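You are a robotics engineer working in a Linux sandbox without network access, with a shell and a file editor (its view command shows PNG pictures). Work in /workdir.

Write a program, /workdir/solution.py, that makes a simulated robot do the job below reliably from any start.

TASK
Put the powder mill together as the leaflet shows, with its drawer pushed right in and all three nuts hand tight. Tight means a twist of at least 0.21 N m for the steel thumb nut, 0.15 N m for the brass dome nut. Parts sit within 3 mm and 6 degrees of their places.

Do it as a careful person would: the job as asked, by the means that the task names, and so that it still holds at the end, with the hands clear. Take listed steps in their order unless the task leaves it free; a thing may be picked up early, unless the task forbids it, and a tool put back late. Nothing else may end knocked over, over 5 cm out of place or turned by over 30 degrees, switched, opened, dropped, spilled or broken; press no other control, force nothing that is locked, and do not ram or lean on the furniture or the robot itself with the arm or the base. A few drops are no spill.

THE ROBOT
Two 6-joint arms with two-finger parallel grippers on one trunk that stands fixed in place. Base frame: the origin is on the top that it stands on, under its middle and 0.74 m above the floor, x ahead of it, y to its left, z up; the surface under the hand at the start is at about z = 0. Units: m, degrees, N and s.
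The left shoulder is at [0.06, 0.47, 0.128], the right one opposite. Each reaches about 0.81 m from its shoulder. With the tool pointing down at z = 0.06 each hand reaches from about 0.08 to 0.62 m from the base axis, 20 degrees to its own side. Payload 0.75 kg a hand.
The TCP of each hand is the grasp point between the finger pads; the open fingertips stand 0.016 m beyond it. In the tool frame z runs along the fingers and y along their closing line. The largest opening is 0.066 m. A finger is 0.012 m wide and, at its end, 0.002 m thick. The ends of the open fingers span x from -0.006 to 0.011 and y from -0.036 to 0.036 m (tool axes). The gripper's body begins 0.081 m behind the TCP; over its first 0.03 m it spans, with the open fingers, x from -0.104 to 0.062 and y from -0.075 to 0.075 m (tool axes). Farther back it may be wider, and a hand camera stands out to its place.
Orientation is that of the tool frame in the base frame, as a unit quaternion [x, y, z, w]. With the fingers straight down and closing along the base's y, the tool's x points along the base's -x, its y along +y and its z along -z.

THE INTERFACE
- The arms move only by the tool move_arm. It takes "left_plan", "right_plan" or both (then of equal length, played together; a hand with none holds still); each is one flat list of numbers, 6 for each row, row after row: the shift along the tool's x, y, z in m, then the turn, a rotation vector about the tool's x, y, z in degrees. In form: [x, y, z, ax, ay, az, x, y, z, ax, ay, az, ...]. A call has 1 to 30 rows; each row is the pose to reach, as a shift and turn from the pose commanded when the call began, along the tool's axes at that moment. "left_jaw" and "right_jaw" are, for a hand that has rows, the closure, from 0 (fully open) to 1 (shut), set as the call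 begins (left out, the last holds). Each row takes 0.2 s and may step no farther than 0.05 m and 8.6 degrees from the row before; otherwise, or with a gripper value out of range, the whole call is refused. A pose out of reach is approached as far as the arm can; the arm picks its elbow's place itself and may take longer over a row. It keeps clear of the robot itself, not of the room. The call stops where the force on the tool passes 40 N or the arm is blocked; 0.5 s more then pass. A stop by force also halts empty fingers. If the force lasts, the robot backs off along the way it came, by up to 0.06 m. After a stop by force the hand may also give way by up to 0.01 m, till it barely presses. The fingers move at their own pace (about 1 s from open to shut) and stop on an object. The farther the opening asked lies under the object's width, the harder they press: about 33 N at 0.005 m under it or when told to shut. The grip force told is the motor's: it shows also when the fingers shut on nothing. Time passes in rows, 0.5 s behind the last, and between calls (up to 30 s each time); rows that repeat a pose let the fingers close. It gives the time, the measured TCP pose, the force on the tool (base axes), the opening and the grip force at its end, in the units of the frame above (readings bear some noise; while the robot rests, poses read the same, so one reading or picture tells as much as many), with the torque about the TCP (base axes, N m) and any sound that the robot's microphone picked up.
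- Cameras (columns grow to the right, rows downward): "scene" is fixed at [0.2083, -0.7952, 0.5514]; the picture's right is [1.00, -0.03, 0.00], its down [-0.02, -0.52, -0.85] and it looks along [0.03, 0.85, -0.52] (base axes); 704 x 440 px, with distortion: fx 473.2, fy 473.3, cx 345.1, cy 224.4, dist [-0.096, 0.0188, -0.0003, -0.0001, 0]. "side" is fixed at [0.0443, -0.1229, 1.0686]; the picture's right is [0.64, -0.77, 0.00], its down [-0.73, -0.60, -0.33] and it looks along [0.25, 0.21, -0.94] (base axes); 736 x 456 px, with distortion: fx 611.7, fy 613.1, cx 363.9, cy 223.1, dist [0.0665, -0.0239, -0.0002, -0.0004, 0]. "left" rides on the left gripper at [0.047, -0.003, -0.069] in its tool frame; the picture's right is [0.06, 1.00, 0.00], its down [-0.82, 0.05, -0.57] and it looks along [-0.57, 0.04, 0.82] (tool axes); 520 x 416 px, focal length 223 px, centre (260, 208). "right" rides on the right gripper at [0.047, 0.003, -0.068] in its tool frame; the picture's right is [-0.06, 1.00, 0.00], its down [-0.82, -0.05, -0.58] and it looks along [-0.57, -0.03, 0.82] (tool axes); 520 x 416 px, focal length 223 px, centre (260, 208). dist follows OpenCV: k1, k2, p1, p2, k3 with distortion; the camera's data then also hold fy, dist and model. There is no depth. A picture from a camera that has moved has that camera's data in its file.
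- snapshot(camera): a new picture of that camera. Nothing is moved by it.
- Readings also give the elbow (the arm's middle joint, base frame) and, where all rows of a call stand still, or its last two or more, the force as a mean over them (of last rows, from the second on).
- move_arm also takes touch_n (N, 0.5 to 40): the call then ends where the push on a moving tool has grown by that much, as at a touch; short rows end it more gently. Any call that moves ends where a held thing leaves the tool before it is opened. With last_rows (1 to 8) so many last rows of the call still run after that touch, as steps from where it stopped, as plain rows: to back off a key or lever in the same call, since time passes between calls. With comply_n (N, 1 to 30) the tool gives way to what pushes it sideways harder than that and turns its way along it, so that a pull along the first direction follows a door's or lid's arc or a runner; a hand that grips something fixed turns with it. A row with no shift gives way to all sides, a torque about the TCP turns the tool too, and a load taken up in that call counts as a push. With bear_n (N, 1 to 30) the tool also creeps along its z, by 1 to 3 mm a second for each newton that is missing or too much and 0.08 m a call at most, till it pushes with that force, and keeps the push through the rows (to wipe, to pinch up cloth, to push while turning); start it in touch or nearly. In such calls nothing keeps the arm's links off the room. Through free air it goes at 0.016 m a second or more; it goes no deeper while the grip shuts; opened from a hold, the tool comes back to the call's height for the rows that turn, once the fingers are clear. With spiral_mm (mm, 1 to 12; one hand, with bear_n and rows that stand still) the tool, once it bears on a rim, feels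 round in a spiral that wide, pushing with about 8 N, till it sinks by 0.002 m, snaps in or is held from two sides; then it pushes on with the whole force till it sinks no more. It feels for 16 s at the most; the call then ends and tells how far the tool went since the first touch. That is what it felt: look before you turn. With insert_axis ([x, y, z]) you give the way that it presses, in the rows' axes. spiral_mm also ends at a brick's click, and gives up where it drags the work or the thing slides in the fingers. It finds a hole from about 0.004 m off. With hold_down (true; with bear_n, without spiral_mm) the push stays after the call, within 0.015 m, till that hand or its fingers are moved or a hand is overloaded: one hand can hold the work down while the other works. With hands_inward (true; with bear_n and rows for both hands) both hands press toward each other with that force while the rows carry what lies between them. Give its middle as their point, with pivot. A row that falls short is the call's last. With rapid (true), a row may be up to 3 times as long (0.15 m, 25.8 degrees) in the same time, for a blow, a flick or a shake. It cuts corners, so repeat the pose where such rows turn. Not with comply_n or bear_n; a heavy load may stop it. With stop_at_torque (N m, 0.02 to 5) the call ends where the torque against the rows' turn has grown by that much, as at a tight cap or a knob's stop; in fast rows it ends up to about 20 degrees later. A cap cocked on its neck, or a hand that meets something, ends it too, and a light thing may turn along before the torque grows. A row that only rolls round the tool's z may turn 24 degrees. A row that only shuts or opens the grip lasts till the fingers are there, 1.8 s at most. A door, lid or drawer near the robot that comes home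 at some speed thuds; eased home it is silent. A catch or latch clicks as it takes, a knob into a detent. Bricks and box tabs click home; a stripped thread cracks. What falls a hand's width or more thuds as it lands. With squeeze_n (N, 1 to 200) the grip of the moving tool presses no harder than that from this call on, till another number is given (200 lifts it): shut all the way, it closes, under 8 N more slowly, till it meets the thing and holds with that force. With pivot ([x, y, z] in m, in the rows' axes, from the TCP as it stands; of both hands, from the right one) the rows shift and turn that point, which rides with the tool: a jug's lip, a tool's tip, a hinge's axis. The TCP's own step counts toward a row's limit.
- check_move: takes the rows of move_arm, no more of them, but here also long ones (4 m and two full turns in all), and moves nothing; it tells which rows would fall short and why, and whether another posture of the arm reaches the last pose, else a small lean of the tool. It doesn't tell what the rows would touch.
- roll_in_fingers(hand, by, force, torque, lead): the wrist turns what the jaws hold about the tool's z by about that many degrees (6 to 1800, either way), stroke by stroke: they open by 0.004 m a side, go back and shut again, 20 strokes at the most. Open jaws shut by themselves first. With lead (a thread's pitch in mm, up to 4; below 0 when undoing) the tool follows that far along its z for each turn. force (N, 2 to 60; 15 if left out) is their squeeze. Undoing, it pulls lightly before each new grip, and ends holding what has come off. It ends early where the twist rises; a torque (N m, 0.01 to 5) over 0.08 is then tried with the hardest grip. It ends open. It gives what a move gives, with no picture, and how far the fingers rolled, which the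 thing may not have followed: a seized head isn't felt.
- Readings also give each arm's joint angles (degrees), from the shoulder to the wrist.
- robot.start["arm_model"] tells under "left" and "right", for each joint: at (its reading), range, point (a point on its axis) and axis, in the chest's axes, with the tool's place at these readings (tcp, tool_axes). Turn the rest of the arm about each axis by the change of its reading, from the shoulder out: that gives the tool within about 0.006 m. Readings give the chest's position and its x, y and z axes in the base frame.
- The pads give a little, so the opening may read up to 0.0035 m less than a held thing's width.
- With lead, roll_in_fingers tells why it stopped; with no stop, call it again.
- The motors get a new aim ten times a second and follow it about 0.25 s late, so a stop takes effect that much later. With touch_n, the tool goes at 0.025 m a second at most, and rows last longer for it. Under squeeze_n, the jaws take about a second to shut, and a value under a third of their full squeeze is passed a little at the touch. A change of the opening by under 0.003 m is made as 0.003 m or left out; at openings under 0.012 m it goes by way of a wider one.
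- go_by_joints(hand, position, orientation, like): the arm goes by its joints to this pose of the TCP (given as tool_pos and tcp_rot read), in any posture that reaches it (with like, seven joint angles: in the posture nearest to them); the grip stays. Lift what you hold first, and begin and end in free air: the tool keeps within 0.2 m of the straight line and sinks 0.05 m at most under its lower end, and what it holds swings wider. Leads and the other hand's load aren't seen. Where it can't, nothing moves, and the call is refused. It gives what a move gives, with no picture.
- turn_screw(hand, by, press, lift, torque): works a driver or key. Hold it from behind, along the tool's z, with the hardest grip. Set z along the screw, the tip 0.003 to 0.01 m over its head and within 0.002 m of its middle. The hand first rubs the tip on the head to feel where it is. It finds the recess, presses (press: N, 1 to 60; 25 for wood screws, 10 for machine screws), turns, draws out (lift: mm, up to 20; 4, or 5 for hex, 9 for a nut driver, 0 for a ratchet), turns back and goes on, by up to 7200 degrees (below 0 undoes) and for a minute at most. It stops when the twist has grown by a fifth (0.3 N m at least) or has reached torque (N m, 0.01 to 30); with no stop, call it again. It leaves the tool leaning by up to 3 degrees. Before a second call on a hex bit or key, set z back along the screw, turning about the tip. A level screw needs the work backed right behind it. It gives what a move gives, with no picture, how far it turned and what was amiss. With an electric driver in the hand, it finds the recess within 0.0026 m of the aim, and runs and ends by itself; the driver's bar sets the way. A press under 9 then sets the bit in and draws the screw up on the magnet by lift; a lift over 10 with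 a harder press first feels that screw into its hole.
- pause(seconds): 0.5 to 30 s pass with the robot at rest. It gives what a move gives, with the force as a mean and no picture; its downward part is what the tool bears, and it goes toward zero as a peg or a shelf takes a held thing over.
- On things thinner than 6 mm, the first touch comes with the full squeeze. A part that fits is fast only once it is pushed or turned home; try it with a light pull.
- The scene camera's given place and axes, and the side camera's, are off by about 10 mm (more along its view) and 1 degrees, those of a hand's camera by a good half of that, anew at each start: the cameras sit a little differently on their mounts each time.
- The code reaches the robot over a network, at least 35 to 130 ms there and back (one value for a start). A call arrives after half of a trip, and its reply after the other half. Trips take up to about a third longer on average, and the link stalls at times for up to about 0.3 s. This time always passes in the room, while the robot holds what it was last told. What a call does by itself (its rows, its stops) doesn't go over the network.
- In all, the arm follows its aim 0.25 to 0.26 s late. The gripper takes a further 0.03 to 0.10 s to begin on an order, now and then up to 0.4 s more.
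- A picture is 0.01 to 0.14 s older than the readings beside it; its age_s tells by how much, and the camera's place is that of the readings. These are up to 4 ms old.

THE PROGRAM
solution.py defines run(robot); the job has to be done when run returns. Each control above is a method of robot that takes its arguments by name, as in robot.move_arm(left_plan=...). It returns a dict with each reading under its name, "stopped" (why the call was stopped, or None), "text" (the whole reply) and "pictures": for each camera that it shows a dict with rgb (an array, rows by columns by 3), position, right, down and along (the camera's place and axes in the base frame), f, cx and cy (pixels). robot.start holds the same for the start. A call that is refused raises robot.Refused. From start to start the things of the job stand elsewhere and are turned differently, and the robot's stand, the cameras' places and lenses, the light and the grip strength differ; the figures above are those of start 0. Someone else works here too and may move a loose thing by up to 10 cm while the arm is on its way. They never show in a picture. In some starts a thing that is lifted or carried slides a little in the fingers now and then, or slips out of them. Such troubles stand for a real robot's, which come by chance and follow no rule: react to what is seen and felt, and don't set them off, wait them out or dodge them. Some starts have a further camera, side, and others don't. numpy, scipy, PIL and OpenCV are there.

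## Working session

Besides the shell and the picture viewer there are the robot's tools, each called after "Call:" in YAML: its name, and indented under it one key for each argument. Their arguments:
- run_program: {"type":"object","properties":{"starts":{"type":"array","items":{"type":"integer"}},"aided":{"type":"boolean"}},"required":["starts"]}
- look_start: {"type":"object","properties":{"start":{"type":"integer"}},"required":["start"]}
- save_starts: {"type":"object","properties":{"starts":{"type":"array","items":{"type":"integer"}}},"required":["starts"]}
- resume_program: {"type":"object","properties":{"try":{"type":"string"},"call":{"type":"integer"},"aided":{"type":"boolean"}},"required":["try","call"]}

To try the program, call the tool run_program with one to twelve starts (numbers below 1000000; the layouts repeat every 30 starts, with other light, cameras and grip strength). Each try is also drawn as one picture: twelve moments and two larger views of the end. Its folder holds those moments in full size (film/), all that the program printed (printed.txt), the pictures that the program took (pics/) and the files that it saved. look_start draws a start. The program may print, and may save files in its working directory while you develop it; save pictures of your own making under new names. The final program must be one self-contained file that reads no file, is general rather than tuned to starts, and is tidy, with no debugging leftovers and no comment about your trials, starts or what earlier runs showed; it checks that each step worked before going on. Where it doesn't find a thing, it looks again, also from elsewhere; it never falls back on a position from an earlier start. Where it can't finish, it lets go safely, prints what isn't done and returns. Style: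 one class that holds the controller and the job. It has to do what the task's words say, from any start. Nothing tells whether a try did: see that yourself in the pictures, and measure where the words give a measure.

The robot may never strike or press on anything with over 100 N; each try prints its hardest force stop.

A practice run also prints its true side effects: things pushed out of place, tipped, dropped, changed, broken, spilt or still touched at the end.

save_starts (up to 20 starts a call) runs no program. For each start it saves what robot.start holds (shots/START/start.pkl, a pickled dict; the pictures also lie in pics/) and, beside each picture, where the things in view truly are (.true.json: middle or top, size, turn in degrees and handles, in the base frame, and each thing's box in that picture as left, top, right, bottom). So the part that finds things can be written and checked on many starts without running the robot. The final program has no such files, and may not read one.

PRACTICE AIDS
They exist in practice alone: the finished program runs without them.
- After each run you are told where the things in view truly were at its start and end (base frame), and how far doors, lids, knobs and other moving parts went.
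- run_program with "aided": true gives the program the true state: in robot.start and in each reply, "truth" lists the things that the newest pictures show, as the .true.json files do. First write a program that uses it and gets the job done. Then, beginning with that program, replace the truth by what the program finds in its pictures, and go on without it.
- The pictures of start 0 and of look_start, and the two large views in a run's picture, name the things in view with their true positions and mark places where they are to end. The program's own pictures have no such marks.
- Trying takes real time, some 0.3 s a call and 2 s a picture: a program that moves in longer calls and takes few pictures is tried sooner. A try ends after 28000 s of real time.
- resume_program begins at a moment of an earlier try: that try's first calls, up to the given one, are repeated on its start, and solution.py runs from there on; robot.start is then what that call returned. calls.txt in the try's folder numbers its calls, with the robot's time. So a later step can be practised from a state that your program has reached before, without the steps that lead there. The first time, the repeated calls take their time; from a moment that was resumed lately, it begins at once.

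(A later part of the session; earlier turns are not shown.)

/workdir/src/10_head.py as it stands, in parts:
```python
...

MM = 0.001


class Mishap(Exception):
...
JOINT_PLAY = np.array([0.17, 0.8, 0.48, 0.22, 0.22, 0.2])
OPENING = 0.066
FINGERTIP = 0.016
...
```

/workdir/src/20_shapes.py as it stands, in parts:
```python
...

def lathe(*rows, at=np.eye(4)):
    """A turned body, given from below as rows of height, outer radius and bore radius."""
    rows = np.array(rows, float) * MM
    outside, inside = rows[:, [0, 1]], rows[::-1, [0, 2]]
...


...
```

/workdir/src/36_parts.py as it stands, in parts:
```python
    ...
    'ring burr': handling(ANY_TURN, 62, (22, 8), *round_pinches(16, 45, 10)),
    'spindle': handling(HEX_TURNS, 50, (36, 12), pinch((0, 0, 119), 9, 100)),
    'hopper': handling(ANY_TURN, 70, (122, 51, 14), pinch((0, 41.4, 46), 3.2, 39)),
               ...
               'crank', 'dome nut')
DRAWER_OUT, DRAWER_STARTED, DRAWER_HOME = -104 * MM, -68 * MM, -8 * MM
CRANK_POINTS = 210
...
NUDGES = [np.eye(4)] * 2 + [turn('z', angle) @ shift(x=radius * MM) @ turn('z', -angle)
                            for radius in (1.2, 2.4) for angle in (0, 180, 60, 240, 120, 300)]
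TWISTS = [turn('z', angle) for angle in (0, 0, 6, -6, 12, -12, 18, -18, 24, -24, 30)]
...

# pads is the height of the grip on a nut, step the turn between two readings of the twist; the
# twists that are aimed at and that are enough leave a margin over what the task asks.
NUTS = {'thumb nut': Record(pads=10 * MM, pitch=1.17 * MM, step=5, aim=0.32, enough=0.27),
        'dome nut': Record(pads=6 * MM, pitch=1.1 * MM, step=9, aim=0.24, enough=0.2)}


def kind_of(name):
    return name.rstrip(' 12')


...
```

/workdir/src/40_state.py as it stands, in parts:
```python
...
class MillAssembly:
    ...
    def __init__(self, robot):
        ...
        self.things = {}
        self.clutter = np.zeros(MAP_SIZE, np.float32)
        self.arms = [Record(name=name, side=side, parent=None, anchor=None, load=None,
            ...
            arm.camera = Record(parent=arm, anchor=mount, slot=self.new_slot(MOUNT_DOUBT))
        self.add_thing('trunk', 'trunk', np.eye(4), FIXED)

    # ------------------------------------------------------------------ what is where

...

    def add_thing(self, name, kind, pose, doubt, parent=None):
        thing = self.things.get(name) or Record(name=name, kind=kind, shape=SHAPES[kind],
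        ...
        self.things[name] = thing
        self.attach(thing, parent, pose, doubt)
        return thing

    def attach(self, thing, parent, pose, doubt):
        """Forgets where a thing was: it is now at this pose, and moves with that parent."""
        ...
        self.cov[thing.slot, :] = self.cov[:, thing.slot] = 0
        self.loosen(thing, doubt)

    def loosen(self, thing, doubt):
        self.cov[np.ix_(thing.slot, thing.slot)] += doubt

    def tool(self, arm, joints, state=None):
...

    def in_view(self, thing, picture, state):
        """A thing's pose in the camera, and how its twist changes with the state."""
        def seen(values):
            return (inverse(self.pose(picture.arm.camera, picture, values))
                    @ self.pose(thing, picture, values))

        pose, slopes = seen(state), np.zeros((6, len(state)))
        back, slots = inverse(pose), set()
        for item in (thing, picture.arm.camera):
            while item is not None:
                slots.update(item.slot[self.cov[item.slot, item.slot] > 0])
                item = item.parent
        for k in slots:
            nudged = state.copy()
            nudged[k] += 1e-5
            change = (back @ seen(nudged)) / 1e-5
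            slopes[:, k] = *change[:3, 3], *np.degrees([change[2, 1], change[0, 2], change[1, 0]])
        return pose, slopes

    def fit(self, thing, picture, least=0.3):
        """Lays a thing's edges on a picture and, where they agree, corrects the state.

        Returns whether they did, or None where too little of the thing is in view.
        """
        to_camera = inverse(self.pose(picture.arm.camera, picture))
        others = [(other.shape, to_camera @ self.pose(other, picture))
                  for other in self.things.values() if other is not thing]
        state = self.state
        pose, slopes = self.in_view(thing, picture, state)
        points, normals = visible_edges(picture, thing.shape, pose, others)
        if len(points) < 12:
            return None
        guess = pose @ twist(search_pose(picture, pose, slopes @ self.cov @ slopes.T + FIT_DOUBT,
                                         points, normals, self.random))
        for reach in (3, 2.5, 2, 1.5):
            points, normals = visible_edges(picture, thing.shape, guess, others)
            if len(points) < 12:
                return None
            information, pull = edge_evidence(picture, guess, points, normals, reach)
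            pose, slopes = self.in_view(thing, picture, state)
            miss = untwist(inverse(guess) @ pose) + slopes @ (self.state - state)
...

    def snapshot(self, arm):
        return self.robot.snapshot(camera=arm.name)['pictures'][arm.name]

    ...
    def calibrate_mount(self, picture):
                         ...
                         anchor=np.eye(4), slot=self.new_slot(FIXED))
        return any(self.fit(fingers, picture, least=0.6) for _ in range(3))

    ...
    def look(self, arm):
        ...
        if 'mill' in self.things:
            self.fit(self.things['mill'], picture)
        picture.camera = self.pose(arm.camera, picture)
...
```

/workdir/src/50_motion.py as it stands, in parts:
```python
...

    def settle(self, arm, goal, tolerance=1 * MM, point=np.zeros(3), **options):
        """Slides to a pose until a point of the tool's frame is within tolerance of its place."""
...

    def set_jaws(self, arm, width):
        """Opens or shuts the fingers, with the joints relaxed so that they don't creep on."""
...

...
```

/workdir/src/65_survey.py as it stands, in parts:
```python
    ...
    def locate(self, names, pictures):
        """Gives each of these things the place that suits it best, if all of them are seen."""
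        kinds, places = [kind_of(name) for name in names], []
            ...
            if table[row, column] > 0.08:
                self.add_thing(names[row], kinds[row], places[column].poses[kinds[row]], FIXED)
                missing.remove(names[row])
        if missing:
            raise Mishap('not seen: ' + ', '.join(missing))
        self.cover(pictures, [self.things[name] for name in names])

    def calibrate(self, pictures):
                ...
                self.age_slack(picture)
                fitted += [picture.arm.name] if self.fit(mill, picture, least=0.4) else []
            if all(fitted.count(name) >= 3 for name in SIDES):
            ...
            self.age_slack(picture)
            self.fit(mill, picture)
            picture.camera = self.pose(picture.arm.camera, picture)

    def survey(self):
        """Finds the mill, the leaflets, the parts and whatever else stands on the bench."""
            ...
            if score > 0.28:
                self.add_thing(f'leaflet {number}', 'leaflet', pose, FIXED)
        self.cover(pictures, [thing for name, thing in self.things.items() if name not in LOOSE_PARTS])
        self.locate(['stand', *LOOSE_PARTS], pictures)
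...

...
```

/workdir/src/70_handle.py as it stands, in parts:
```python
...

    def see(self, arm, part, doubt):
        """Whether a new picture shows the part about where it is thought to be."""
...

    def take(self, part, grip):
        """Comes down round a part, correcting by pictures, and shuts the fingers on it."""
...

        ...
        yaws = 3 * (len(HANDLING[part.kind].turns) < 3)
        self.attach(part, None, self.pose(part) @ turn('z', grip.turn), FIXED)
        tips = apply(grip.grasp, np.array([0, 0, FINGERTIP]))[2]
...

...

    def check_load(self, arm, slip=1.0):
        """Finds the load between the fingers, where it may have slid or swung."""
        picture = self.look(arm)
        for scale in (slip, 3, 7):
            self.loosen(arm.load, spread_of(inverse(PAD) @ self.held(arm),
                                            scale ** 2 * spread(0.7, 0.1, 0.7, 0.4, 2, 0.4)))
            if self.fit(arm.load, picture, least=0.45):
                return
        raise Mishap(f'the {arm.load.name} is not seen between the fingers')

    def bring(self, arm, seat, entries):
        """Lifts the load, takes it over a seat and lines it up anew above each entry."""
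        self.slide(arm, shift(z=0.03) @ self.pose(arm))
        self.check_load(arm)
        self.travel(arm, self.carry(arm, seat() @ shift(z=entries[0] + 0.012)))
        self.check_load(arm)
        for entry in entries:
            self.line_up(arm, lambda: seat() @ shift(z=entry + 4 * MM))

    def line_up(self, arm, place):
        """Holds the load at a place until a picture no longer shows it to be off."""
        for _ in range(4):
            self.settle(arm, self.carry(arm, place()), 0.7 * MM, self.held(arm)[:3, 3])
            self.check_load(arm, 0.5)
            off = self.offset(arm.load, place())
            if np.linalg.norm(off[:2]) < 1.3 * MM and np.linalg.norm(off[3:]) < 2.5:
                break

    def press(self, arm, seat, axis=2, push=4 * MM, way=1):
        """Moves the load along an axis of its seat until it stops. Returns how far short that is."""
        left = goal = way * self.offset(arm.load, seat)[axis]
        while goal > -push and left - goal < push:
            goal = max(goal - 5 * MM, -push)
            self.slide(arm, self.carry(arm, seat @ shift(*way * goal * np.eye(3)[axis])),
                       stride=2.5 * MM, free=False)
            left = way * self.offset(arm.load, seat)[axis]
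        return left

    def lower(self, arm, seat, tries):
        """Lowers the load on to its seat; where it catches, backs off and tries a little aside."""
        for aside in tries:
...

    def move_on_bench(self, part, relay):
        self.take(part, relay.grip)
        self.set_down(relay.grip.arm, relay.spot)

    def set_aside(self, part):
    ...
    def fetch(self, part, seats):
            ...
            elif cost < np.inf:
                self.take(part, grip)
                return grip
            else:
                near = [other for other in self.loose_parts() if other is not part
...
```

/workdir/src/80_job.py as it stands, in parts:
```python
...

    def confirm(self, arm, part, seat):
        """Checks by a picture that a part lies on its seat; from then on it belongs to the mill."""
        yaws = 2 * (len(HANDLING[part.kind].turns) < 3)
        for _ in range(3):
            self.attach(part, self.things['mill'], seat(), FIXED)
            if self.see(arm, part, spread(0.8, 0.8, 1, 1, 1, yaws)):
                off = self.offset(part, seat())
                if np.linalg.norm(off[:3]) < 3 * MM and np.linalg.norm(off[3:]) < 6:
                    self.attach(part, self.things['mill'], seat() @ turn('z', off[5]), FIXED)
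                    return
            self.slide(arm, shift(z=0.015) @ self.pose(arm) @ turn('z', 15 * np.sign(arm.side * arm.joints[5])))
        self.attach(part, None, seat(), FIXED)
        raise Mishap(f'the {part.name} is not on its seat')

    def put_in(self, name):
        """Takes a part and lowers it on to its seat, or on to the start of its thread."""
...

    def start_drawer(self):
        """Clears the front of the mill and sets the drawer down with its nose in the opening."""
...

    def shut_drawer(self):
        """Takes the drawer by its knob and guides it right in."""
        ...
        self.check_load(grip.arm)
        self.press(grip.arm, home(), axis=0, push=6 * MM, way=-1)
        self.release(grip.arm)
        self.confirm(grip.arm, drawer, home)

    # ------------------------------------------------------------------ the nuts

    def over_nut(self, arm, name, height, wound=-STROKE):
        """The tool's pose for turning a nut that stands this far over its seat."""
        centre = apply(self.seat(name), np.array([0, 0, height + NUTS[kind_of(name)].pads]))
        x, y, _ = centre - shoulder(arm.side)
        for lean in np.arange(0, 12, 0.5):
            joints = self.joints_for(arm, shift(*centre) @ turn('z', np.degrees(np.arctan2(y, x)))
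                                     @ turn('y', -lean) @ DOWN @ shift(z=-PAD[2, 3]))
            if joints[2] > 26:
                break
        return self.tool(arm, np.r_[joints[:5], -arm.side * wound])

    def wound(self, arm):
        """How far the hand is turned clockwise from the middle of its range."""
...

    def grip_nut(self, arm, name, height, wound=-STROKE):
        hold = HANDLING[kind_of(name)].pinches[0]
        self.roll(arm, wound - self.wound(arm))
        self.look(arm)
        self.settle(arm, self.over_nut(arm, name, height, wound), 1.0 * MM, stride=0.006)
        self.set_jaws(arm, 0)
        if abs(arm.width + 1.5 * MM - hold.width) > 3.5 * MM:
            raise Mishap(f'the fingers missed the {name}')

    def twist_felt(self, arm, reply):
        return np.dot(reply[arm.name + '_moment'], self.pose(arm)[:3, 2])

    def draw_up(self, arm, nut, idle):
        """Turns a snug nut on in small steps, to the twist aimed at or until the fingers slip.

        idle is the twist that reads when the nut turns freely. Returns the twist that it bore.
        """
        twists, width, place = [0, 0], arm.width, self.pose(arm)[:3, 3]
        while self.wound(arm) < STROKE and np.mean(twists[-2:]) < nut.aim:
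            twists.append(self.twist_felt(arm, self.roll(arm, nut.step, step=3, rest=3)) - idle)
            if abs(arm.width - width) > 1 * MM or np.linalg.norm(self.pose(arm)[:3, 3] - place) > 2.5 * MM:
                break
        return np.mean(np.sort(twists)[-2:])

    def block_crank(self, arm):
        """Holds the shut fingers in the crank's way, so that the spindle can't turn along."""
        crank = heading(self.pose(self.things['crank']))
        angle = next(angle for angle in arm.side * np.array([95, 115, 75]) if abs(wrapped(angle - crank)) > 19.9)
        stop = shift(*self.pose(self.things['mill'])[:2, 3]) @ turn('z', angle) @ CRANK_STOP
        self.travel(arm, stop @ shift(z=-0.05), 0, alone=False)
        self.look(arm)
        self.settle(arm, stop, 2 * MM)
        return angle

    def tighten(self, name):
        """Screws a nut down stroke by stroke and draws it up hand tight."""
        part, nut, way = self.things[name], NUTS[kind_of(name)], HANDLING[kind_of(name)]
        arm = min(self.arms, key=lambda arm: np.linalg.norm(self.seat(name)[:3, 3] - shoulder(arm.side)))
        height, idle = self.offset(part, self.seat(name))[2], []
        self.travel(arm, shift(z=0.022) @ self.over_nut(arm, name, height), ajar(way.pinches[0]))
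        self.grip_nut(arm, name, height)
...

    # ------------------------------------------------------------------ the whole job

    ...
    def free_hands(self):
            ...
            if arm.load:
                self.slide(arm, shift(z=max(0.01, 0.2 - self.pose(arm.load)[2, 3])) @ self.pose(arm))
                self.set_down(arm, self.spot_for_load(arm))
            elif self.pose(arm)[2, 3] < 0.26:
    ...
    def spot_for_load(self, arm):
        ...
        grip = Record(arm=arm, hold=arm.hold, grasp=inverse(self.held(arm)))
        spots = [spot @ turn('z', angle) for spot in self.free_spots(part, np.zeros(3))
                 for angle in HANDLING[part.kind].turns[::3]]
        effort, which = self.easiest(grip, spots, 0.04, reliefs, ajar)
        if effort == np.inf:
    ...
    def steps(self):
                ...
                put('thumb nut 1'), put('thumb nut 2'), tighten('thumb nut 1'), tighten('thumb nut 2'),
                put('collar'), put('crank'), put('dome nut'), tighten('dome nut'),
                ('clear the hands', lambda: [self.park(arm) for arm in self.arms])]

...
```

```bash
cd /workdir; cp -r src tmp/src_024; python - <<'EOF'
import re
def sub(f,a,b):
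    s=open(f).read(); assert s.count(a)==1,(f,a,s.count(a)); open(f,'w').write(s.replace(a,b))
def between(f,a,b,new):
    s=open(f).read(); i=s.index(a); j=s.index(b,i) if b else len(s); open(f,'w').write(s[:i]+new+s[j:])
f='src/40_state.py'
between(f,'    def in_view(self','    def snapshot(','''    def in_view(self, thing, picture, state):
        """A thing's pose in the camera, and how its twist changes with the state."""
        def seen(values):
            return (inverse(self.pose(picture.arm.camera, picture, values))
                    @ self.pose(thing, picture, values))

        pose, slopes = seen(state), np.zeros((6, len(state)))
        back, chains = inverse(pose), [set(), set()]
        for chain, item in zip(chains, (thing, picture.arm.camera)):
            while item is not None:
                chain.update(item.slot)
                item = item.parent
        for k in chains[0] ^ chains[1]:
            nudged = state.copy()
            nudged[k] += 1e-5
            change = (back @ seen(nudged)) / 1e-5
            slopes[:, k] = *change[:3, 3], *np.degrees([change[2, 1], change[0, 2], change[1, 0]])
        return pose, slopes

    def scene(self, picture, without):
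        """The shapes and poses, in the camera's frame, of all things but one."""
        to_camera = inverse(self.pose(picture.arm.camera, picture))
        return [(thing.shape, to_camera @ self.pose(thing, picture))
                for thing in self.things.values() if thing is not without]

    def fit(self, thing, picture, moved):
        """Lays the edges of a thing, which may have moved by a covariance, on a picture.

        Returns the state that this suggests, and how well the edges then agree.
        """
        others, state, cov = self.scene(picture, thing), self.state, self.cov.copy()
        cov[np.ix_(thing.slot, thing.slot)] += moved
        pose, slopes = self.in_view(thing, picture, state)
        points, normals = visible_edges(picture, thing.shape, pose, others)
        if len(points) < 12:
            return Record(agreement=-1)
        guess = pose @ twist(search_pose(picture, pose, slopes @ cov @ slopes.T + FIT_DOUBT,
                                         points, normals, self.random))
        for reach in (3, 2.5, 2, 1.5):
            points, normals = visible_edges(picture, thing.shape, guess, others)
            if len(points) < 12:
                return Record(agreement=-1)
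            information, pull = edge_evidence(picture, guess, points, normals, reach)
            pose, slopes = self.in_view(thing, picture, state)
            miss = untwist(inverse(guess) @ pose) + slopes @ (self.state - state)
            link = cov @ slopes.T
            doubt = slopes @ link + FIT_DOUBT
            blend = inverse(np.eye(6) + information @ doubt)
            push = blend @ (pull - information @ miss)
            state = self.state + link @ push
            guess = guess @ twist(miss + doubt @ push)
        agreement = edge_agreement(picture, picture.field, guess, np.zeros((1, 6)), points, normals)[0]
        surprise = np.sqrt(push @ doubt @ push)
        cov -= link @ blend @ information @ link.T
        return Record(state=state, cov=(cov + cov.T) / 2, agreement=agreement * (surprise < 6))

    def find(self, thing, picture, least=0.3, moved=FIXED, scales=(1,)):
        """Corrects the state by a thing's edges in a picture. Returns whether they were found.

        Each wider scale of how the thing has moved is believed only if it fits clearly better.
        """
        best = None
        for rank, scale in enumerate(scales):
            fit = self.fit(thing, picture, scale ** 2 * moved)
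            if fit.agreement - 0.1 * rank > least:
                best, least = fit, fit.agreement - 0.1 * rank
            if least > 0.65:
                break
        if best:
            self.state, self.cov = best.state, best.cov
        return best is not None

''')
sub(f,"any(self.fit(fingers, picture, least=0.6) for _ in range(3))","any(self.find(fingers, picture, 0.6) for _ in range(3))")
sub(f,"self.fit(self.things['mill'], picture)","self.find(self.things['mill'], picture)")
sub(f,'''        self.loosen(thing, doubt)

    def loosen(self, thing, doubt):
        self.cov[np.ix_(thing.slot, thing.slot)] += doubt
''','''        self.cov[np.ix_(thing.slot, thing.slot)] = doubt
''')
sub(f,"def attach(self, thing, parent, pose, doubt):","def attach(self, thing, parent, pose, doubt=FIXED):")
sub(f,"def add_thing(self, name, kind, pose, doubt, parent=None):","def add_thing(self, name, kind, pose, doubt=FIXED):")
sub(f,"self.attach(thing, parent, pose, doubt)","self.attach(thing, None, pose, doubt)")
sub(f,"np.eye(4), FIXED)\n\n    # ---","np.eye(4))\n\n    # ---")

f='src/50_motion.py'
between(f,'    def settle(self','    def set_jaws(','''    def creep(self, arm, goal, point, **options):
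        """Takes a point of the tool's frame to its place in a pose.

        A short way is gone with the elbow still, as its friction would spoil the aim.
        """
        here = apply(self.pose(arm), point)
        way = apply(goal, point) - here
        slopes = FINE_JOINTS * np.transpose([apply(self.tool(arm, arm.joints + step), point) - here
                                             for step in np.eye(6)])
        joints = arm.joints + FINE_JOINTS * (slopes.T @ inverse(slopes @ slopes.T + np.eye(3) * (0.4 * MM) ** 2) @ way)
        if np.linalg.norm(untwist(inverse(goal) @ self.tool(arm, joints))[3:]) < 2:
            self.drive(arm, np.linspace(arm.joints, joints, 2 + int(np.linalg.norm(way) / 0.003))[1:], **options)
        else:
            self.slide(arm, goal, 3 * MM, **options)

    def settle(self, arm, goal, tolerance=1 * MM, point=np.zeros(3), stride=0.012):
        """Slides to a pose, and creeps until a point of the tool's frame is near enough its place."""
        if gap(self.pose(arm), goal) > 5 * MM:
            self.slide(arm, goal, stride)
        for _ in range(4):
            error = apply(goal, point) - apply(self.pose(arm), point)
            if np.linalg.norm(error * [1, 1, 0.45]) < tolerance:
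                break
            self.creep(arm, shift(z=-error[2] * (abs(error[2]) < 1.5 * tolerance)) @ goal, point)

''')
sub('src/10_head.py',"OPENING = 0.066","FINE_JOINTS = np.array([0.1, 1, 0, 1, 1, 0])\nOPENING = 0.066")
sub('src/10_head.py',"MM = 0.001\n","MM = 0.001\nUP = np.array([0, 0, 1])\n")

f='src/65_survey.py'
sub(f,'''"""Gives each of these things the place that suits it best, if all of them are seen."""''','''"""Gives each of these things the place that suits it best. Returns those not seen."""''')
sub(f,"places[column].poses[kinds[row]], FIXED)","places[column].poses[kinds[row]])")
sub(f,'''        if missing:
            raise Mishap('not seen: ' + ', '.join(missing))
        self.cover(pictures, [self.things[name] for name in names])
''','''        return missing
''')
sub(f,"self.fit(mill, picture, least=0.4)","self.find(mill, picture, 0.4)")
sub(f,"            self.fit(mill, picture)\n","            self.find(mill, picture)\n")
sub(f,"'leaflet', pose, FIXED)","'leaflet', pose)")
between(f,"        self.cover(pictures, [thing for name, thing in self.things.items() if name not in LOOSE_PARTS])","        self.clutter =",'''        self.cover(pictures, [thing for thing in self.things.values() if thing.kind in ('trunk', 'mill', 'leaflet')])
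        missing = self.locate(['stand', *LOOSE_PARTS], pictures)
        if missing:
            raise Mishap('not seen: ' + ', '.join(missing))
        self.add_thing('spindle', 'spindle', self.spindle_stand())
        self.cover(pictures, self.things.values())
''')
sub(f,'''    def survey(self):''','''    def spindle_stand(self):
        """The pose of the spindle in its stand."""
        x, y, _ = self.pose(self.things['stand'])[:3, 3]
        return shift(x, y, 7.5 * MM) @ turn('z', heading(self.pose(self.things['mill'])) + 90)

    def survey(self):''')

f='src/70_handle.py'
between(f,'    def see(self','    def take(','''    def see(self, arm, part, moved, least=0.45):
        """Whether a new picture shows the part about where it is thought to be."""
        return self.find(part, self.look(arm), least, moved, (1, 3))

''')
sub(f,"turn('z', grip.turn), FIXED)","turn('z', grip.turn))")
between(f,'    def check_load(self','    def move_on_bench(','''    def check_load(self, arm, slip=1.0):
        """Finds the load between the fingers, where it may have slid or swung."""
        slid = spread_of(inverse(PAD) @ self.held(arm), spread(0.7, 0.1, 0.7, 0.4, 2, 0.4))
        self.find(arm.load, self.look(arm), 0.3, slid, (slip, 3, 7))

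    def lift(self, arm):
        """Raises the load off the bench, or clear of what it is threaded on in the mill."""
        part, rise = arm.load, 0.03
        off = self.offset(part, self.seat(part.name))
        if np.linalg.norm(off[:2]) < 0.02:
            rise = HANDLING[part.kind].entries[0] + 0.012 - off[2]
        if rise > 0:
            self.slide(arm, shift(z=rise) @ self.pose(arm))
        self.check_load(arm)

    def bring(self, arm, seat, entries):
        """Takes the load over a seat and lines it up anew above each entry."""
        self.travel(arm, self.carry(arm, shift(z=entries[0] + 0.012) @ seat()))
        self.check_load(arm)
        for entry in entries:
            self.line_up(arm, lambda: shift(z=entry + 4 * MM) @ seat())

    def line_up(self, arm, place):
        """Holds the load at a place until a picture no longer shows it to be off."""
        for _ in range(3):
            self.settle(arm, self.carry(arm, place()), 0.7 * MM, self.held(arm)[:3, 3])
            self.check_load(arm, 0.5)
            off = self.offset(arm.load, place())
            if np.linalg.norm(off[:2]) < 1.3 * MM and np.linalg.norm(off[3:]) < 3:
                break

    def press(self, arm, seat, way=-UP, push=4 * MM):
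        """Moves the load one way to a pose and by push beyond, or until something stops it.

        Returns how far short of the pose it is.
        """
        left = goal = way @ (seat - self.pose(arm.load))[:3, 3]
        while goal > -push and left - goal < max(push, 4.5 * MM):
            goal = max(goal - 5 * MM, -push)
            tool = self.carry(arm, shift(*-goal * way) @ seat)
            if way[2] < -0.9:
                self.creep(arm, tool, self.held(arm)[:3, 3], free=False)
            else:
                self.slide(arm, tool, 2.5 * MM, free=False)
            left = way @ (seat - self.pose(arm.load))[:3, 3]
        return left

    def lower(self, arm, seat, tries=NUDGES):
        """Lowers the load on to its seat; where it catches, backs off and tries a little aside."""
        for aside in tries:
            left = self.press(arm, seat() @ aside)
            self.check_load(arm)
            if min(left, self.offset(arm.load, seat())[2]) < 2.5 * MM:
                return
            self.slide(arm, self.carry(arm, seat() @ aside @ shift(z=left + 4 * MM)), free=False)
            self.check_load(arm)
        raise Mishap(f'the {arm.load.name} does not go down')

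    def let_go(self, arm):
        part, arm.load = arm.load, None
        self.attach(part, None, self.pose(part))
        return part

    def release(self, arm, rise=0.035):
        self.let_go(arm)
        self.set_jaws(arm, ajar(arm.hold))
        self.slide(arm, shift(z=rise) @ self.pose(arm))

    def set_down(self, arm, spot):
        """Puts the load on a free spot of the bench."""
        part = arm.load
        self.bring(arm, lambda: spot, [0.013])
        self.lower(arm, lambda: spot)
        self.release(arm)
        self.attach(part, None, spot)

''')
sub(f,'''        self.take(part, relay.grip)
''','''        self.take(part, relay.grip)
        self.lift(relay.grip.arm)
''')
sub(f,'''                self.take(part, grip)
                return grip''','''                self.take(part, grip)
                self.lift(grip.arm)
                return grip''')

f='src/36_parts.py'
sub(f,"pinch((0, 0, 119), 9, 100)","pinch((0, 0, 119), 10, 100)")
sub(f,"DRAWER_OUT, DRAWER_STARTED, DRAWER_HOME = -104 * MM, -68 * MM, -8 * MM","DRAWER_NOSE = shift(x=43.6 * MM)\nDRAWER_OUT, DRAWER_ENTERED, DRAWER_STARTED, DRAWER_HOME = np.array([-107, -88, -68, -8]) * MM")
sub(f,"for radius in (1.2, 2.4) for angle","for radius in (1.3, 2.6) for angle")
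between(f,"# pads is the height","def kind_of",'''# pads is the height of the grip on a nut, step the turn between two readings of the twist; the
# twists that are aimed at and that are enough leave a margin over what the task asks.
NUTS = {'thumb nut': Record(pads=10 * MM, pitch=1.17 * MM, step=5, aim=0.32, enough=0.235),
        'dome nut': Record(pads=6 * MM, pitch=1.1 * MM, step=9, aim=0.24, enough=0.18)}
NUT_CENTRE = shift(x=1.5 * MM, z=PAD[2, 3])


''')

f='src/80_job.py'
between(f,'    def confirm(self','    def put_in(','''    def confirm(self, arm, part, seat):
        """Checks by a picture that a part lies on its seat; from then on it belongs to the mill."""
        mill, yaws = self.things['mill'], 2 * (len(HANDLING[part.kind].turns) < 3)
        for _ in range(3):
            self.attach(part, mill, seat())
            seen = self.see(arm, part, spread(0.8, 0.8, 1, 1, 1, yaws), 0.3)
            off = self.offset(part, seat())
            if seen and np.linalg.norm(off[:3]) < 3 * MM and np.linalg.norm(off[3:]) < 6:
                return self.attach(part, mill, seat() @ turn('z', off[5]))
            self.slide(arm, shift(z=0.015) @ self.pose(arm) @ turn('z', 15 * np.sign(arm.side * arm.joints[5])))
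        self.attach(part, mill if seen else None, self.pose(part))
        raise Mishap(f'the {part.name} is not on its seat')

''')
between(f,'    def start_drawer(self','    def shut_drawer(','''    def clear_doorway(self):
        """Moves aside the parts that stand where the drawer has to pass."""
        for part in self.loose_parts():
            points = apply(inverse(self.pose(self.things['mill'])) @ self.pose(part), part.shape.skin)
            inside = (points > DOORWAY.min(0)) & (points < DOORWAY.max(0))
            if part.kind != 'drawer' and inside[:, :2].all(1).any() and not self.set_aside(part):
                raise Mishap(f'the {part.name} is in the way of the drawer')

    def start_drawer(self):
        """Slides the drawer, nose down on the mill's foot, a little way into its opening."""
        def seat(x, sunk=0, dip=5):
            return self.seat('drawer') @ shift(x, 0, -sunk) @ DRAWER_NOSE @ turn('y', dip) @ inverse(DRAWER_NOSE)

        drawer, inward = self.things['drawer'], self.seat('drawer')[:3, 0]
        self.clear_doorway()
        arm = self.fetch(drawer, [seat(DRAWER_STARTED, dip=0)]).arm
        self.bring(arm, lambda: seat(DRAWER_OUT), [0])
        for sunk in (1.5 * MM, 3 * MM, 0, 4.5 * MM):
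            self.press(arm, seat(DRAWER_OUT), push=sunk)
            if self.press(arm, seat(DRAWER_ENTERED, sunk), inward, 0) < 5 * MM:
                self.slide(arm, self.carry(arm, seat(DRAWER_ENTERED, dip=1)), 3 * MM, free=False)
                self.press(arm, seat(DRAWER_STARTED, dip=1), inward, 0)
            self.check_load(arm)
            reached = self.offset(drawer, self.seat('drawer'))
            if reached[0] > DRAWER_ENTERED:
                self.release(arm)
                return self.attach(drawer, self.things['mill'], self.seat('drawer') @ twist(reached * [1, 1, 0, 0, 0, 1]))
            self.slide(arm, self.pose(arm) + np.outer(np.r_[inward, 0], [0, 0, 0, DRAWER_OUT - reached[0]]), 3 * MM, free=False)
            self.line_up(arm, lambda: seat(DRAWER_OUT, -4 * MM))
        raise Mishap('the drawer catches at the opening')

''')
sub(f,"self.pose(arm) + np.outer(np.r_[inward, 0], [0, 0, 0, DRAWER_OUT - reached[0]])","shift(*inward * (DRAWER_OUT - reached[0])) @ self.pose(arm)")
sub(f,'''        self.press(grip.arm, home(), axis=0, push=6 * MM, way=-1)
        self.release(grip.arm)
        self.confirm(grip.arm, drawer, home)
''','''        for push in (7 * MM, 14 * MM):
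            left = self.press(grip.arm, home(), home()[:3, 0], push)
            if left < 2.5 * MM:
                break
        self.release(grip.arm)
        self.confirm(grip.arm, drawer, home)
''')
sub(f,"@ turn('y', -lean) @ DOWN @ shift(z=-PAD[2, 3]))","@ turn('y', -lean) @ DOWN @ inverse(NUT_CENTRE))")
between(f,'    def over_nut(self','    def wound(','''    def over_nut(self, arm, name, height, wound=-STROKE):
        """The tool's pose for turning a nut that stands this far over its seat."""
        centre = apply(self.seat(name), np.array([0, 0, height + NUTS[kind_of(name)].pads]))
        x, y, _ = centre - shoulder(arm.side)
        for lean in np.arange(0, 12, 0.5):
            joints = self.joints_for(arm, shift(*centre) @ turn('z', np.degrees(np.arctan2(y, x)))
                                     @ turn('y', -lean) @ DOWN @ shift(z=-PAD[2, 3]))
            if joints[2] > 27:
                break
        return self.tool(arm, np.r_[joints[:5], -arm.side * wound]) @ shift(x=-1.5 * MM)

''')
sub('src/36_parts.py',"NUT_CENTRE = shift(x=1.5 * MM, z=PAD[2, 3])\n","")
between(f,'    def grip_nut(self','    # ------------------------------------------------------------------ the whole job','''    def grip_nut(self, arm, name, height, wound=-STROKE):
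        hold = HANDLING[kind_of(name)].pinches[0]
        self.roll(arm, wound - self.wound(arm))
        self.look(arm)
        self.settle(arm, self.over_nut(arm, name, height, wound), point=PAD[:3, 3], stride=0.006)
        self.set_jaws(arm, 0)
        if abs(arm.width + 1.5 * MM - hold.width) > 3.5 * MM:
            raise Mishap(f'the fingers missed the {name}')

    def twist_felt(self, arm, reply):
        """The torque against a clockwise turn of the hand."""
        return -np.dot(reply[arm.name + '_moment'], self.pose(arm)[:3, 2])

    def draw_up(self, arm, nut, idle):
        """Turns a snug nut on in small steps, to the twist aimed at or until the fingers slip.

        idle is the twist that reads when the nut turns freely. Returns the twist that it bore.
        """
        twists, width, place = [0, 0], arm.width, self.pose(arm)[:3, 3]
        while self.wound(arm) < STROKE and np.mean(twists[-2:]) < nut.aim and len(twists) < 14:
            twists.append(self.twist_felt(arm, self.roll(arm, nut.step, step=3, rest=3)) - idle)
            if abs(arm.width - width) > 1 * MM or np.linalg.norm(self.pose(arm)[:3, 3] - place) > 2.5 * MM:
                break
        return np.mean(np.sort(twists)[-2:])

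    def reach_nut(self, name, height):
        """Brings the nearer hand, ajar, above a nut. Returns its arm."""
        arm = min(self.arms, key=lambda arm: np.linalg.norm(self.seat(name)[:3, 3] - shoulder(arm.side)))
        self.travel(arm, shift(z=0.025) @ self.over_nut(arm, name, height), ajar(HANDLING[kind_of(name)].pinches[0]))
        return arm

    def crank_direction(self, arm):
        """Finds which way the crank points, in the mill's frame."""
        def agreement(angle):
            pose = inverse(picture.camera) @ self.seat('crank') @ turn('z', angle)
            points, normals = visible_edges(picture, crank.shape, pose, others)
            along = sample(picture.coarse, project(picture, apply(pose, points))[None])[0] if len(points) else 0
            return np.sum(along * doubled(normals)) / (len(points) + 40)

        crank = self.things['crank']
        for _ in range(3):
            picture = self.look(arm)
            others = self.scene(picture, crank)
            angle = max(range(0, 360, 3), key=agreement)
            self.attach(crank, self.things['mill'], self.seat('crank') @ turn('z', angle))
            if self.find(crank, picture, 0.45, spread(0.5, 0.5, 0.7, 1, 1.5, 2)):
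                return heading(inverse(self.seat('crank')) @ self.pose(crank))
            self.roll(arm, -70 if self.wound(arm) > 0 else 70)
        raise Mishap('the crank is not seen')

    def block_crank(self, arm):
        """Holds the shut fingers in the crank's way, so that the spindle can't turn along."""
        crank = heading(self.pose(self.things['crank']))
        angle = next(angle for angle in arm.side * np.array([95, 115, 75]) if abs(wrapped(angle - crank)) > 19.9)
        stop = shift(*self.pose(self.things['mill'])[:2, 3]) @ turn('z', angle) @ CRANK_STOP
        self.travel(arm, stop @ shift(z=-0.05), 0, alone=False)
        self.look(arm)
        self.settle(arm, stop, 2 * MM)

    def tighten(self, name):
        """Screws a nut down stroke by stroke, until it has borne the twist in two grips running."""
        part, nut, hold = self.things[name], NUTS[kind_of(name)], HANDLING[kind_of(name)].pinches[0]
        height, idle, borne = self.offset(part, self.seat(name))[2], [], [0]
        arm = self.reach_nut(name, height)
        if name == 'dome nut':
            self.crank_direction(arm)
            self.block_crank(self.other(arm))
        while min(borne[-2:]) < nut.enough:
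            if len(borne) > 16:
                raise Mishap(f'the {name} does not get tight')
            self.grip_nut(arm, name, height)
            start = self.wound(arm)
            reply = self.roll(arm, STROKE - start, step=16, stop_at_torque=0.1)
            height = max(0, height - nut.pitch * (self.wound(arm) - start) / 360)
            self.attach(part, self.things['mill'], self.seat(name) @ shift(z=height))
            if not reply['stopped']:
                idle.append(self.twist_felt(arm, reply))
            borne.append(self.draw_up(arm, nut, np.median(idle or [0.05])) if reply['stopped'] else 0)
            self.set_jaws(arm, ajar(hold))
        if name == 'dome nut':
            self.slide(self.other(arm), self.pose(self.other(arm)) @ shift(z=-0.06))
        self.slide(arm, shift(z=0.03) @ self.pose(arm))
        self.confirm(arm, part, lambda: self.seat(name))

    def point_crank(self):
        """Turns the crank, by the tight dome nut, to the direction that the leaflet shows."""
        arm = self.reach_nut('dome nut', 0)
        for _ in range(4):
            way = (self.crank_direction(arm) - CRANK_POINTS + 40) % 360 - 40
            if abs(way) < 2.5:
                return
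            self.grip_nut(arm, 'dome nut', 0, -way / 2)
            self.roll(arm, way, step=11)
            self.set_jaws(arm, ajar(HANDLING['dome nut'].pinches[0]))
            self.slide(arm, shift(z=0.025) @ self.pose(arm))
        raise Mishap('the crank does not point the right way')

''')
sub(f,'''                self.slide(arm, shift(z=max(0.01, 0.2 - self.pose(arm.load)[2, 3])) @ self.pose(arm))
''','''                self.lift(arm)
''')
sub(f,'''        spots = [spot @ turn('z', angle) for spot in self.free_spots(part, np.zeros(3))
                 for angle in HANDLING[part.kind].turns[::3]]
''','''        if part.kind == 'spindle':
            spots = [self.spindle_stand() @ turn('z', angle) for angle in HEX_TURNS]
        else:
            spots = [spot @ turn('z', angle) for spot in self.free_spots(part, np.zeros(3))
                     for angle in HANDLING[part.kind].turns[::3]]
''')
sub(f,'''tighten('dome nut'),
''','''tighten('dome nut'),
                ('turn the crank to its place', self.point_crank),
''')
EOF
grep -n "loosen\|FIXED)" src/*.py
```

```text
src/40_state.py:43:    def add_thing(self, name, kind, pose, doubt=FIXED):
src/40_state.py:45:                                                slot=self.new_slot(FIXED))
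src/40_state.py:50:    def attach(self, thing, parent, pose, doubt=FIXED):
src/40_state.py:176:                         anchor=np.eye(4), slot=self.new_slot(FIXED))
```

```bash
cd /workdir; cat dev/pl0.py dev/plf.py dev/off.py dev/sv3.py; sed -n 1,60p src/80_job.py
```

```text
"""offline check of the planning on true layouts"""
from off import *
import copy
class Sim(MillAssembly):
    def take(s,part,grip):
        s.log.append(f'{part.name[:2]}{part.name[-1] if "thumb" in part.name else ""}:{grip.arm.name[0]}{grip.cost:.1f}+{grip.take:.1f}+{grip.put:.1f}')
        s.attach(part,None,s.pose(part)@turn('z',grip.turn),FIXED); s.chk(grip.arm,shift(z=.045)@s.pose(part)@grip.grasp,gape(grip.hold))
        a=grip.arm; a.joints=s.joints_for(a,s.pose(part)@grip.grasp); s.attach(part,a,s.pose(part),FIXED); a.load=part; a.hold=grip.hold; a.width=grip.hold.width
    def chk(s,arm,tool,width=None):
        try: s.travel(arm,tool,width)
        except Mishap as m: s.log.append('!ROUTE'); arm.joints=s.joints_for(arm,tool)
    def drive(s,arm,path,width=None,free=True):
        arm.joints=arm.aim=path[-1]; arm.width=arm.width if width is None else width
    def set_jaws(s,arm,w): arm.width=w
    def bring(s,arm,seat,entries):
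        s.slide(arm,shift(z=.03)@s.pose(arm)); s.chk(arm,s.carry(arm,seat()@shift(z=entries[0]+.012)))
    def press(s,arm,seat,**k): arm.joints=s.joints_for(arm,s.carry(arm,seat)); return 0
    def check_load(s,*a): pass
    def see(s,*a): return True
    def look(s,*a): pass
    def move_on_bench(s,part,r): s.log.append(f'[RELAY {r.cost:.1f} {r.spot[0,3]:.2f},{r.spot[1,3]:.2f}'); super().move_on_bench(part,r); s.log.append(']')
    def tighten(s,name):
        arm=min(s.arms,key=lambda arm: np.linalg.norm(s.seat(name)[:3,3]-shoulder(arm.side))); T=s.over_nut(arm,name,.007)
        s.chk(arm,shift(z=.022)@T,.036); s.log.append(f'T{arm.name[0]}{180-tilt(T):.0f}')
        if name=='dome nut':
            s.slide(arm,T); s.block_crank(s.other(arm)); o=s.other(arm); s.log.append('' if in_range(o.joints) else f'!STOP{o.joints}')
            s.slide(o,s.pose(o)@shift(z=-.06)); s.park(o); s.slide(arm,shift(z=.03)@T)
base,_=load(120,Sim)
for n in (list(map(int,sys.argv[2:])) or range(int(sys.argv[1]),30,2)):
    s=copy.deepcopy(base); s.state[:]=0; s.log=[]; t0=time.time(); M=truemill(n)
    s.add_thing('mill','mill',M,FIXED); s.add_thing('stand','stand',M@shift(.04,.275),FIXED); s.add_thing('spindle','spindle',M@shift(.04,.275,.0075)@turn('z',90),FIXED)
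    s.add_thing('leaflet 2','leaflet',M@shift(.238,.71),FIXED); s.add_thing('leaflet 1','leaflet',M@shift(.283,.02),FIXED); k=0
    for t in LAY[n]:
        if t['name']=='mill leaflet': s.add_thing('leaflet 1','leaflet',shift(*t['centre'][:2])@turn('z',t['yaw']+90),FIXED)
        elif t['name'] in NAMES:
            name=NAMES[t['name']]
            if name=='thumb nut': k+=1; name+=f' {k}'
            if name!='spindle': s.add_thing(name,kind_of(name),truepose(t),FIXED)
        elif 'leaflet' not in t['name']:
            P=apply(shift(*t['centre'][:2])@turn('z',t['yaw']),block((-t['size'][0]*500,t['size'][0]*500),(-t['size'][1]*500,t['size'][1]*500),(0,1)).skin[0]); s.clutter[cells(P)]=.05
    for title,step in s.steps()[2:]:
        try: step()
        except Exception as m: s.log.append(f'!!{title}: {m!r}'); break
    print(n,*s.log,f'{time.time()-t0:.0f}s',flush=True)
import sys,re
for l in sys.stdin:
    o=[];inr=False
    for w in l.split():
        m=re.match(r'(\w+):([lr])([\d.]+)\+([\d.inf]+)\+([\d.inf]+)',w)
        if w.startswith('[RELAY'): inr=True; o.append('['); continue
        if inr and not m and w[0]!='!' and w!=']': continue
        if m and not inr and sum(map(float,m.groups()[2:]))<7: continue
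        if m and inr: w=w.rsplit('+',1)[0]
        if w==']': inr=False
        if w[0]=='T' and w[-1]=='0': continue
        o.append(w)
    print(*o)
"""offline access to the whole program"""
import glob as _g
exec(compile(''.join(open(_f).read() for _f in sorted(_g.glob('/workdir/src/[1-9]*.py'))),'prog','exec'))
open('/tmp/prog.py','w').write(''.join(open(_f).read() for _f in sorted(_g.glob('/workdir/src/[1-9]*.py'))))
import pickle, json, sys, time
from PIL import Image
from lib import tile,dots
np.set_printoptions(linewidth=200,suppress=True,precision=2)
U=np.array([1000,1000,1000,1,1,1.])
LAY=pickle.load(open('/workdir/tmp/lay.pkl','rb'))
NAMES={'powder drawer':'drawer','ring burr':'ring burr','burr spindle':'spindle','brass hopper':'hopper','green bridge bar':'bridge bar','cream spacer collar':'collar','red crank':'crank','steel thumb nut':'thumb nut','brass dome nut':'dome nut'}
def truepose(t):
    k=NAMES[t['name']]; x,y=t['centre'][:2]; z=t['foot_top_z'][0]; yaw=t['yaw']
    if k=='drawer': return shift(x,y,z)@turn('z',yaw+90)@shift(x=.0087)
    if k=='crank': return shift(x,y,z)@turn('z',yaw)@shift(x=-.0367)
    return shift(x,y,z)@turn('z',yaw)
def truemill(n):
    t=[t for t in LAY[n%30] if t['name']=='burr spindle'][0]
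    return shift(*t['centre'][:2])@turn('z',t['yaw']+90)@shift(-.04,-.275)
STARTS=[120,135,140,142,148,129,143,123,141,149,138,130,144,132]
def load(n,cls=None):
    d=pickle.load(open(_g.glob(f'/workdir/runs/*_start{n}/survey.pkl')[-1],'rb'))
    st=dict(d['start']); st['pictures']={r['arm']:r['shot'] for r in d['rec'][:2]}
    s=(cls or MillAssembly)(Record(start=st)); pics=[]
    for r in d['rec']:
        a=[a for a in s.arms if a.name==r['arm']][0]
        for b in s.arms: b.joints=r['joints'][b.name]
        a.width=r['width']; pics.append(s.as_picture(a,r['shot']))
    for p in pics[:2]: assert s.calibrate_mount(p)
    for p in pics: s.mask_fingers(p)
    return s,pics
from off import *
out={}
for n in STARTS[int(sys.argv[1])::2]:
    t0=time.time(); s,pics=load(n); pics=pics[2:]
    for p in pics: p.camera=s.pose(p.arm.camera,p)
    s.tour=lambda:pics
    try: s.survey()
    except Mishap as m: print(n,m); continue
    o=[]
    for name,t in s.things.items():
        P=s.pose(t); k=t.kind
        T=[truepose(t) for t in LAY[n%30] if NAMES.get(t['name'])==k]+([truemill(n)] if k=='mill' else [])+([shift(*t['centre'][:2])@turn('z',t['yaw']+90) for t in LAY[n%30] if 'leaflet' in t['name']] if k=='leaflet' else [])
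        if not T: continue
        e=min(T,key=lambda M:np.linalg.norm((M-P)[:3,3])); da=wrapped(heading(P)-heading(e)); da=(da+90)%180-90 if k in('bridge bar','spindle') else da
        o.append(f'{k[:2]} {np.linalg.norm((e-P)[:3,3])*1000:.0f}'+(f',{da:.0f}' if k in('mill','leaflet','drawer','bridge bar','crank','spindle') else ''))
    print(n,' '.join(o),f'{time.time()-t0:.0f}s',flush=True); out[n]=(s.clutter,s.relief())
pickle.dump(out,open(f'/workdir/tmp/rel{sys.argv[1]}.pkl','wb'))
    # ------------------------------------------------------------------ the steps

    def seat(self, name):
        """Where a part belongs in the mill."""
        side = {'thumb nut 1': 1, 'thumb nut 2': -1}.get(name, 0)
        return (self.pose(self.things['mill']) @ shift(0, side * POST * MM, HANDLING[kind_of(name)].level)
                @ turn('z', 90 if name == 'bridge bar' else 0))

    def confirm(self, arm, part, seat):
        """Checks by a picture that a part lies on its seat; from then on it belongs to the mill."""
        mill, yaws = self.things['mill'], 2 * (len(HANDLING[part.kind].turns) < 3)
        for _ in range(3):
            self.attach(part, mill, seat())
            seen = self.see(arm, part, spread(0.8, 0.8, 1, 1, 1, yaws), 0.3)
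            off = self.offset(part, seat())
            if seen and np.linalg.norm(off[:3]) < 3 * MM and np.linalg.norm(off[3:]) < 6:
                return self.attach(part, mill, seat() @ turn('z', off[5]))
            self.slide(arm, shift(z=0.015) @ self.pose(arm) @ turn('z', 15 * np.sign(arm.side * arm.joints[5])))
        self.attach(part, mill if seen else None, self.pose(part))
        raise Mishap(f'the {part.name} is not on its seat')

    def put_in(self, name):
        """Takes a part and lowers it on to its seat, or on to the start of its thread."""
        def seat(angle):
            return self.seat(name) @ shift(z=way.thread) @ turn('z', angle)

        part, way = self.things[name], HANDLING[kind_of(name)]
        angles, tries = way.turns, NUDGES
        if name == 'crank':
            flats = heading(inverse(self.seat(name)) @ self.pose(self.things['spindle']))
            angles, tries = flats + np.array(HEX_TURNS), TWISTS
        grip = self.fetch(part, [seat(angle) for angle in angles])
        place = functools.partial(seat, angles[grip.seat])
        self.bring(grip.arm, place, way.entries - way.thread)
        self.lower(grip.arm, place, tries)
        self.release(grip.arm)
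        self.confirm(grip.arm, part, place)

    def clear_doorway(self):
        """Moves aside the parts that stand where the drawer has to pass."""
        for part in self.loose_parts():
            points = apply(inverse(self.pose(self.things['mill'])) @ self.pose(part), part.shape.skin)
            inside = (points > DOORWAY.min(0)) & (points < DOORWAY.max(0))
            if part.kind != 'drawer' and inside[:, :2].all(1).any() and not self.set_aside(part):
                raise Mishap(f'the {part.name} is in the way of the drawer')

    def start_drawer(self):
        """Slides the drawer, nose down on the mill's foot, a little way into its opening."""
        def seat(x, sunk=0, dip=5):
            return self.seat('drawer') @ shift(x, 0, -sunk) @ DRAWER_NOSE @ turn('y', dip) @ inverse(DRAWER_NOSE)

        drawer, inward = self.things['drawer'], self.seat('drawer')[:3, 0]
        self.clear_doorway()
        arm = self.fetch(drawer, [seat(DRAWER_STARTED, dip=0)]).arm
        self.bring(arm, lambda: seat(DRAWER_OUT), [0])
        for sunk in (1.5 * MM, 3 * MM, 0, 4.5 * MM):
            self.press(arm, seat(DRAWER_OUT), push=sunk)
            if self.press(arm, seat(DRAWER_ENTERED, sunk), inward, 0) < 5 * MM:
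                self.slide(arm, self.carry(arm, seat(DRAWER_ENTERED, dip=1)), 3 * MM, free=False)
                self.press(arm, seat(DRAWER_STARTED, dip=1), inward, 0)
```

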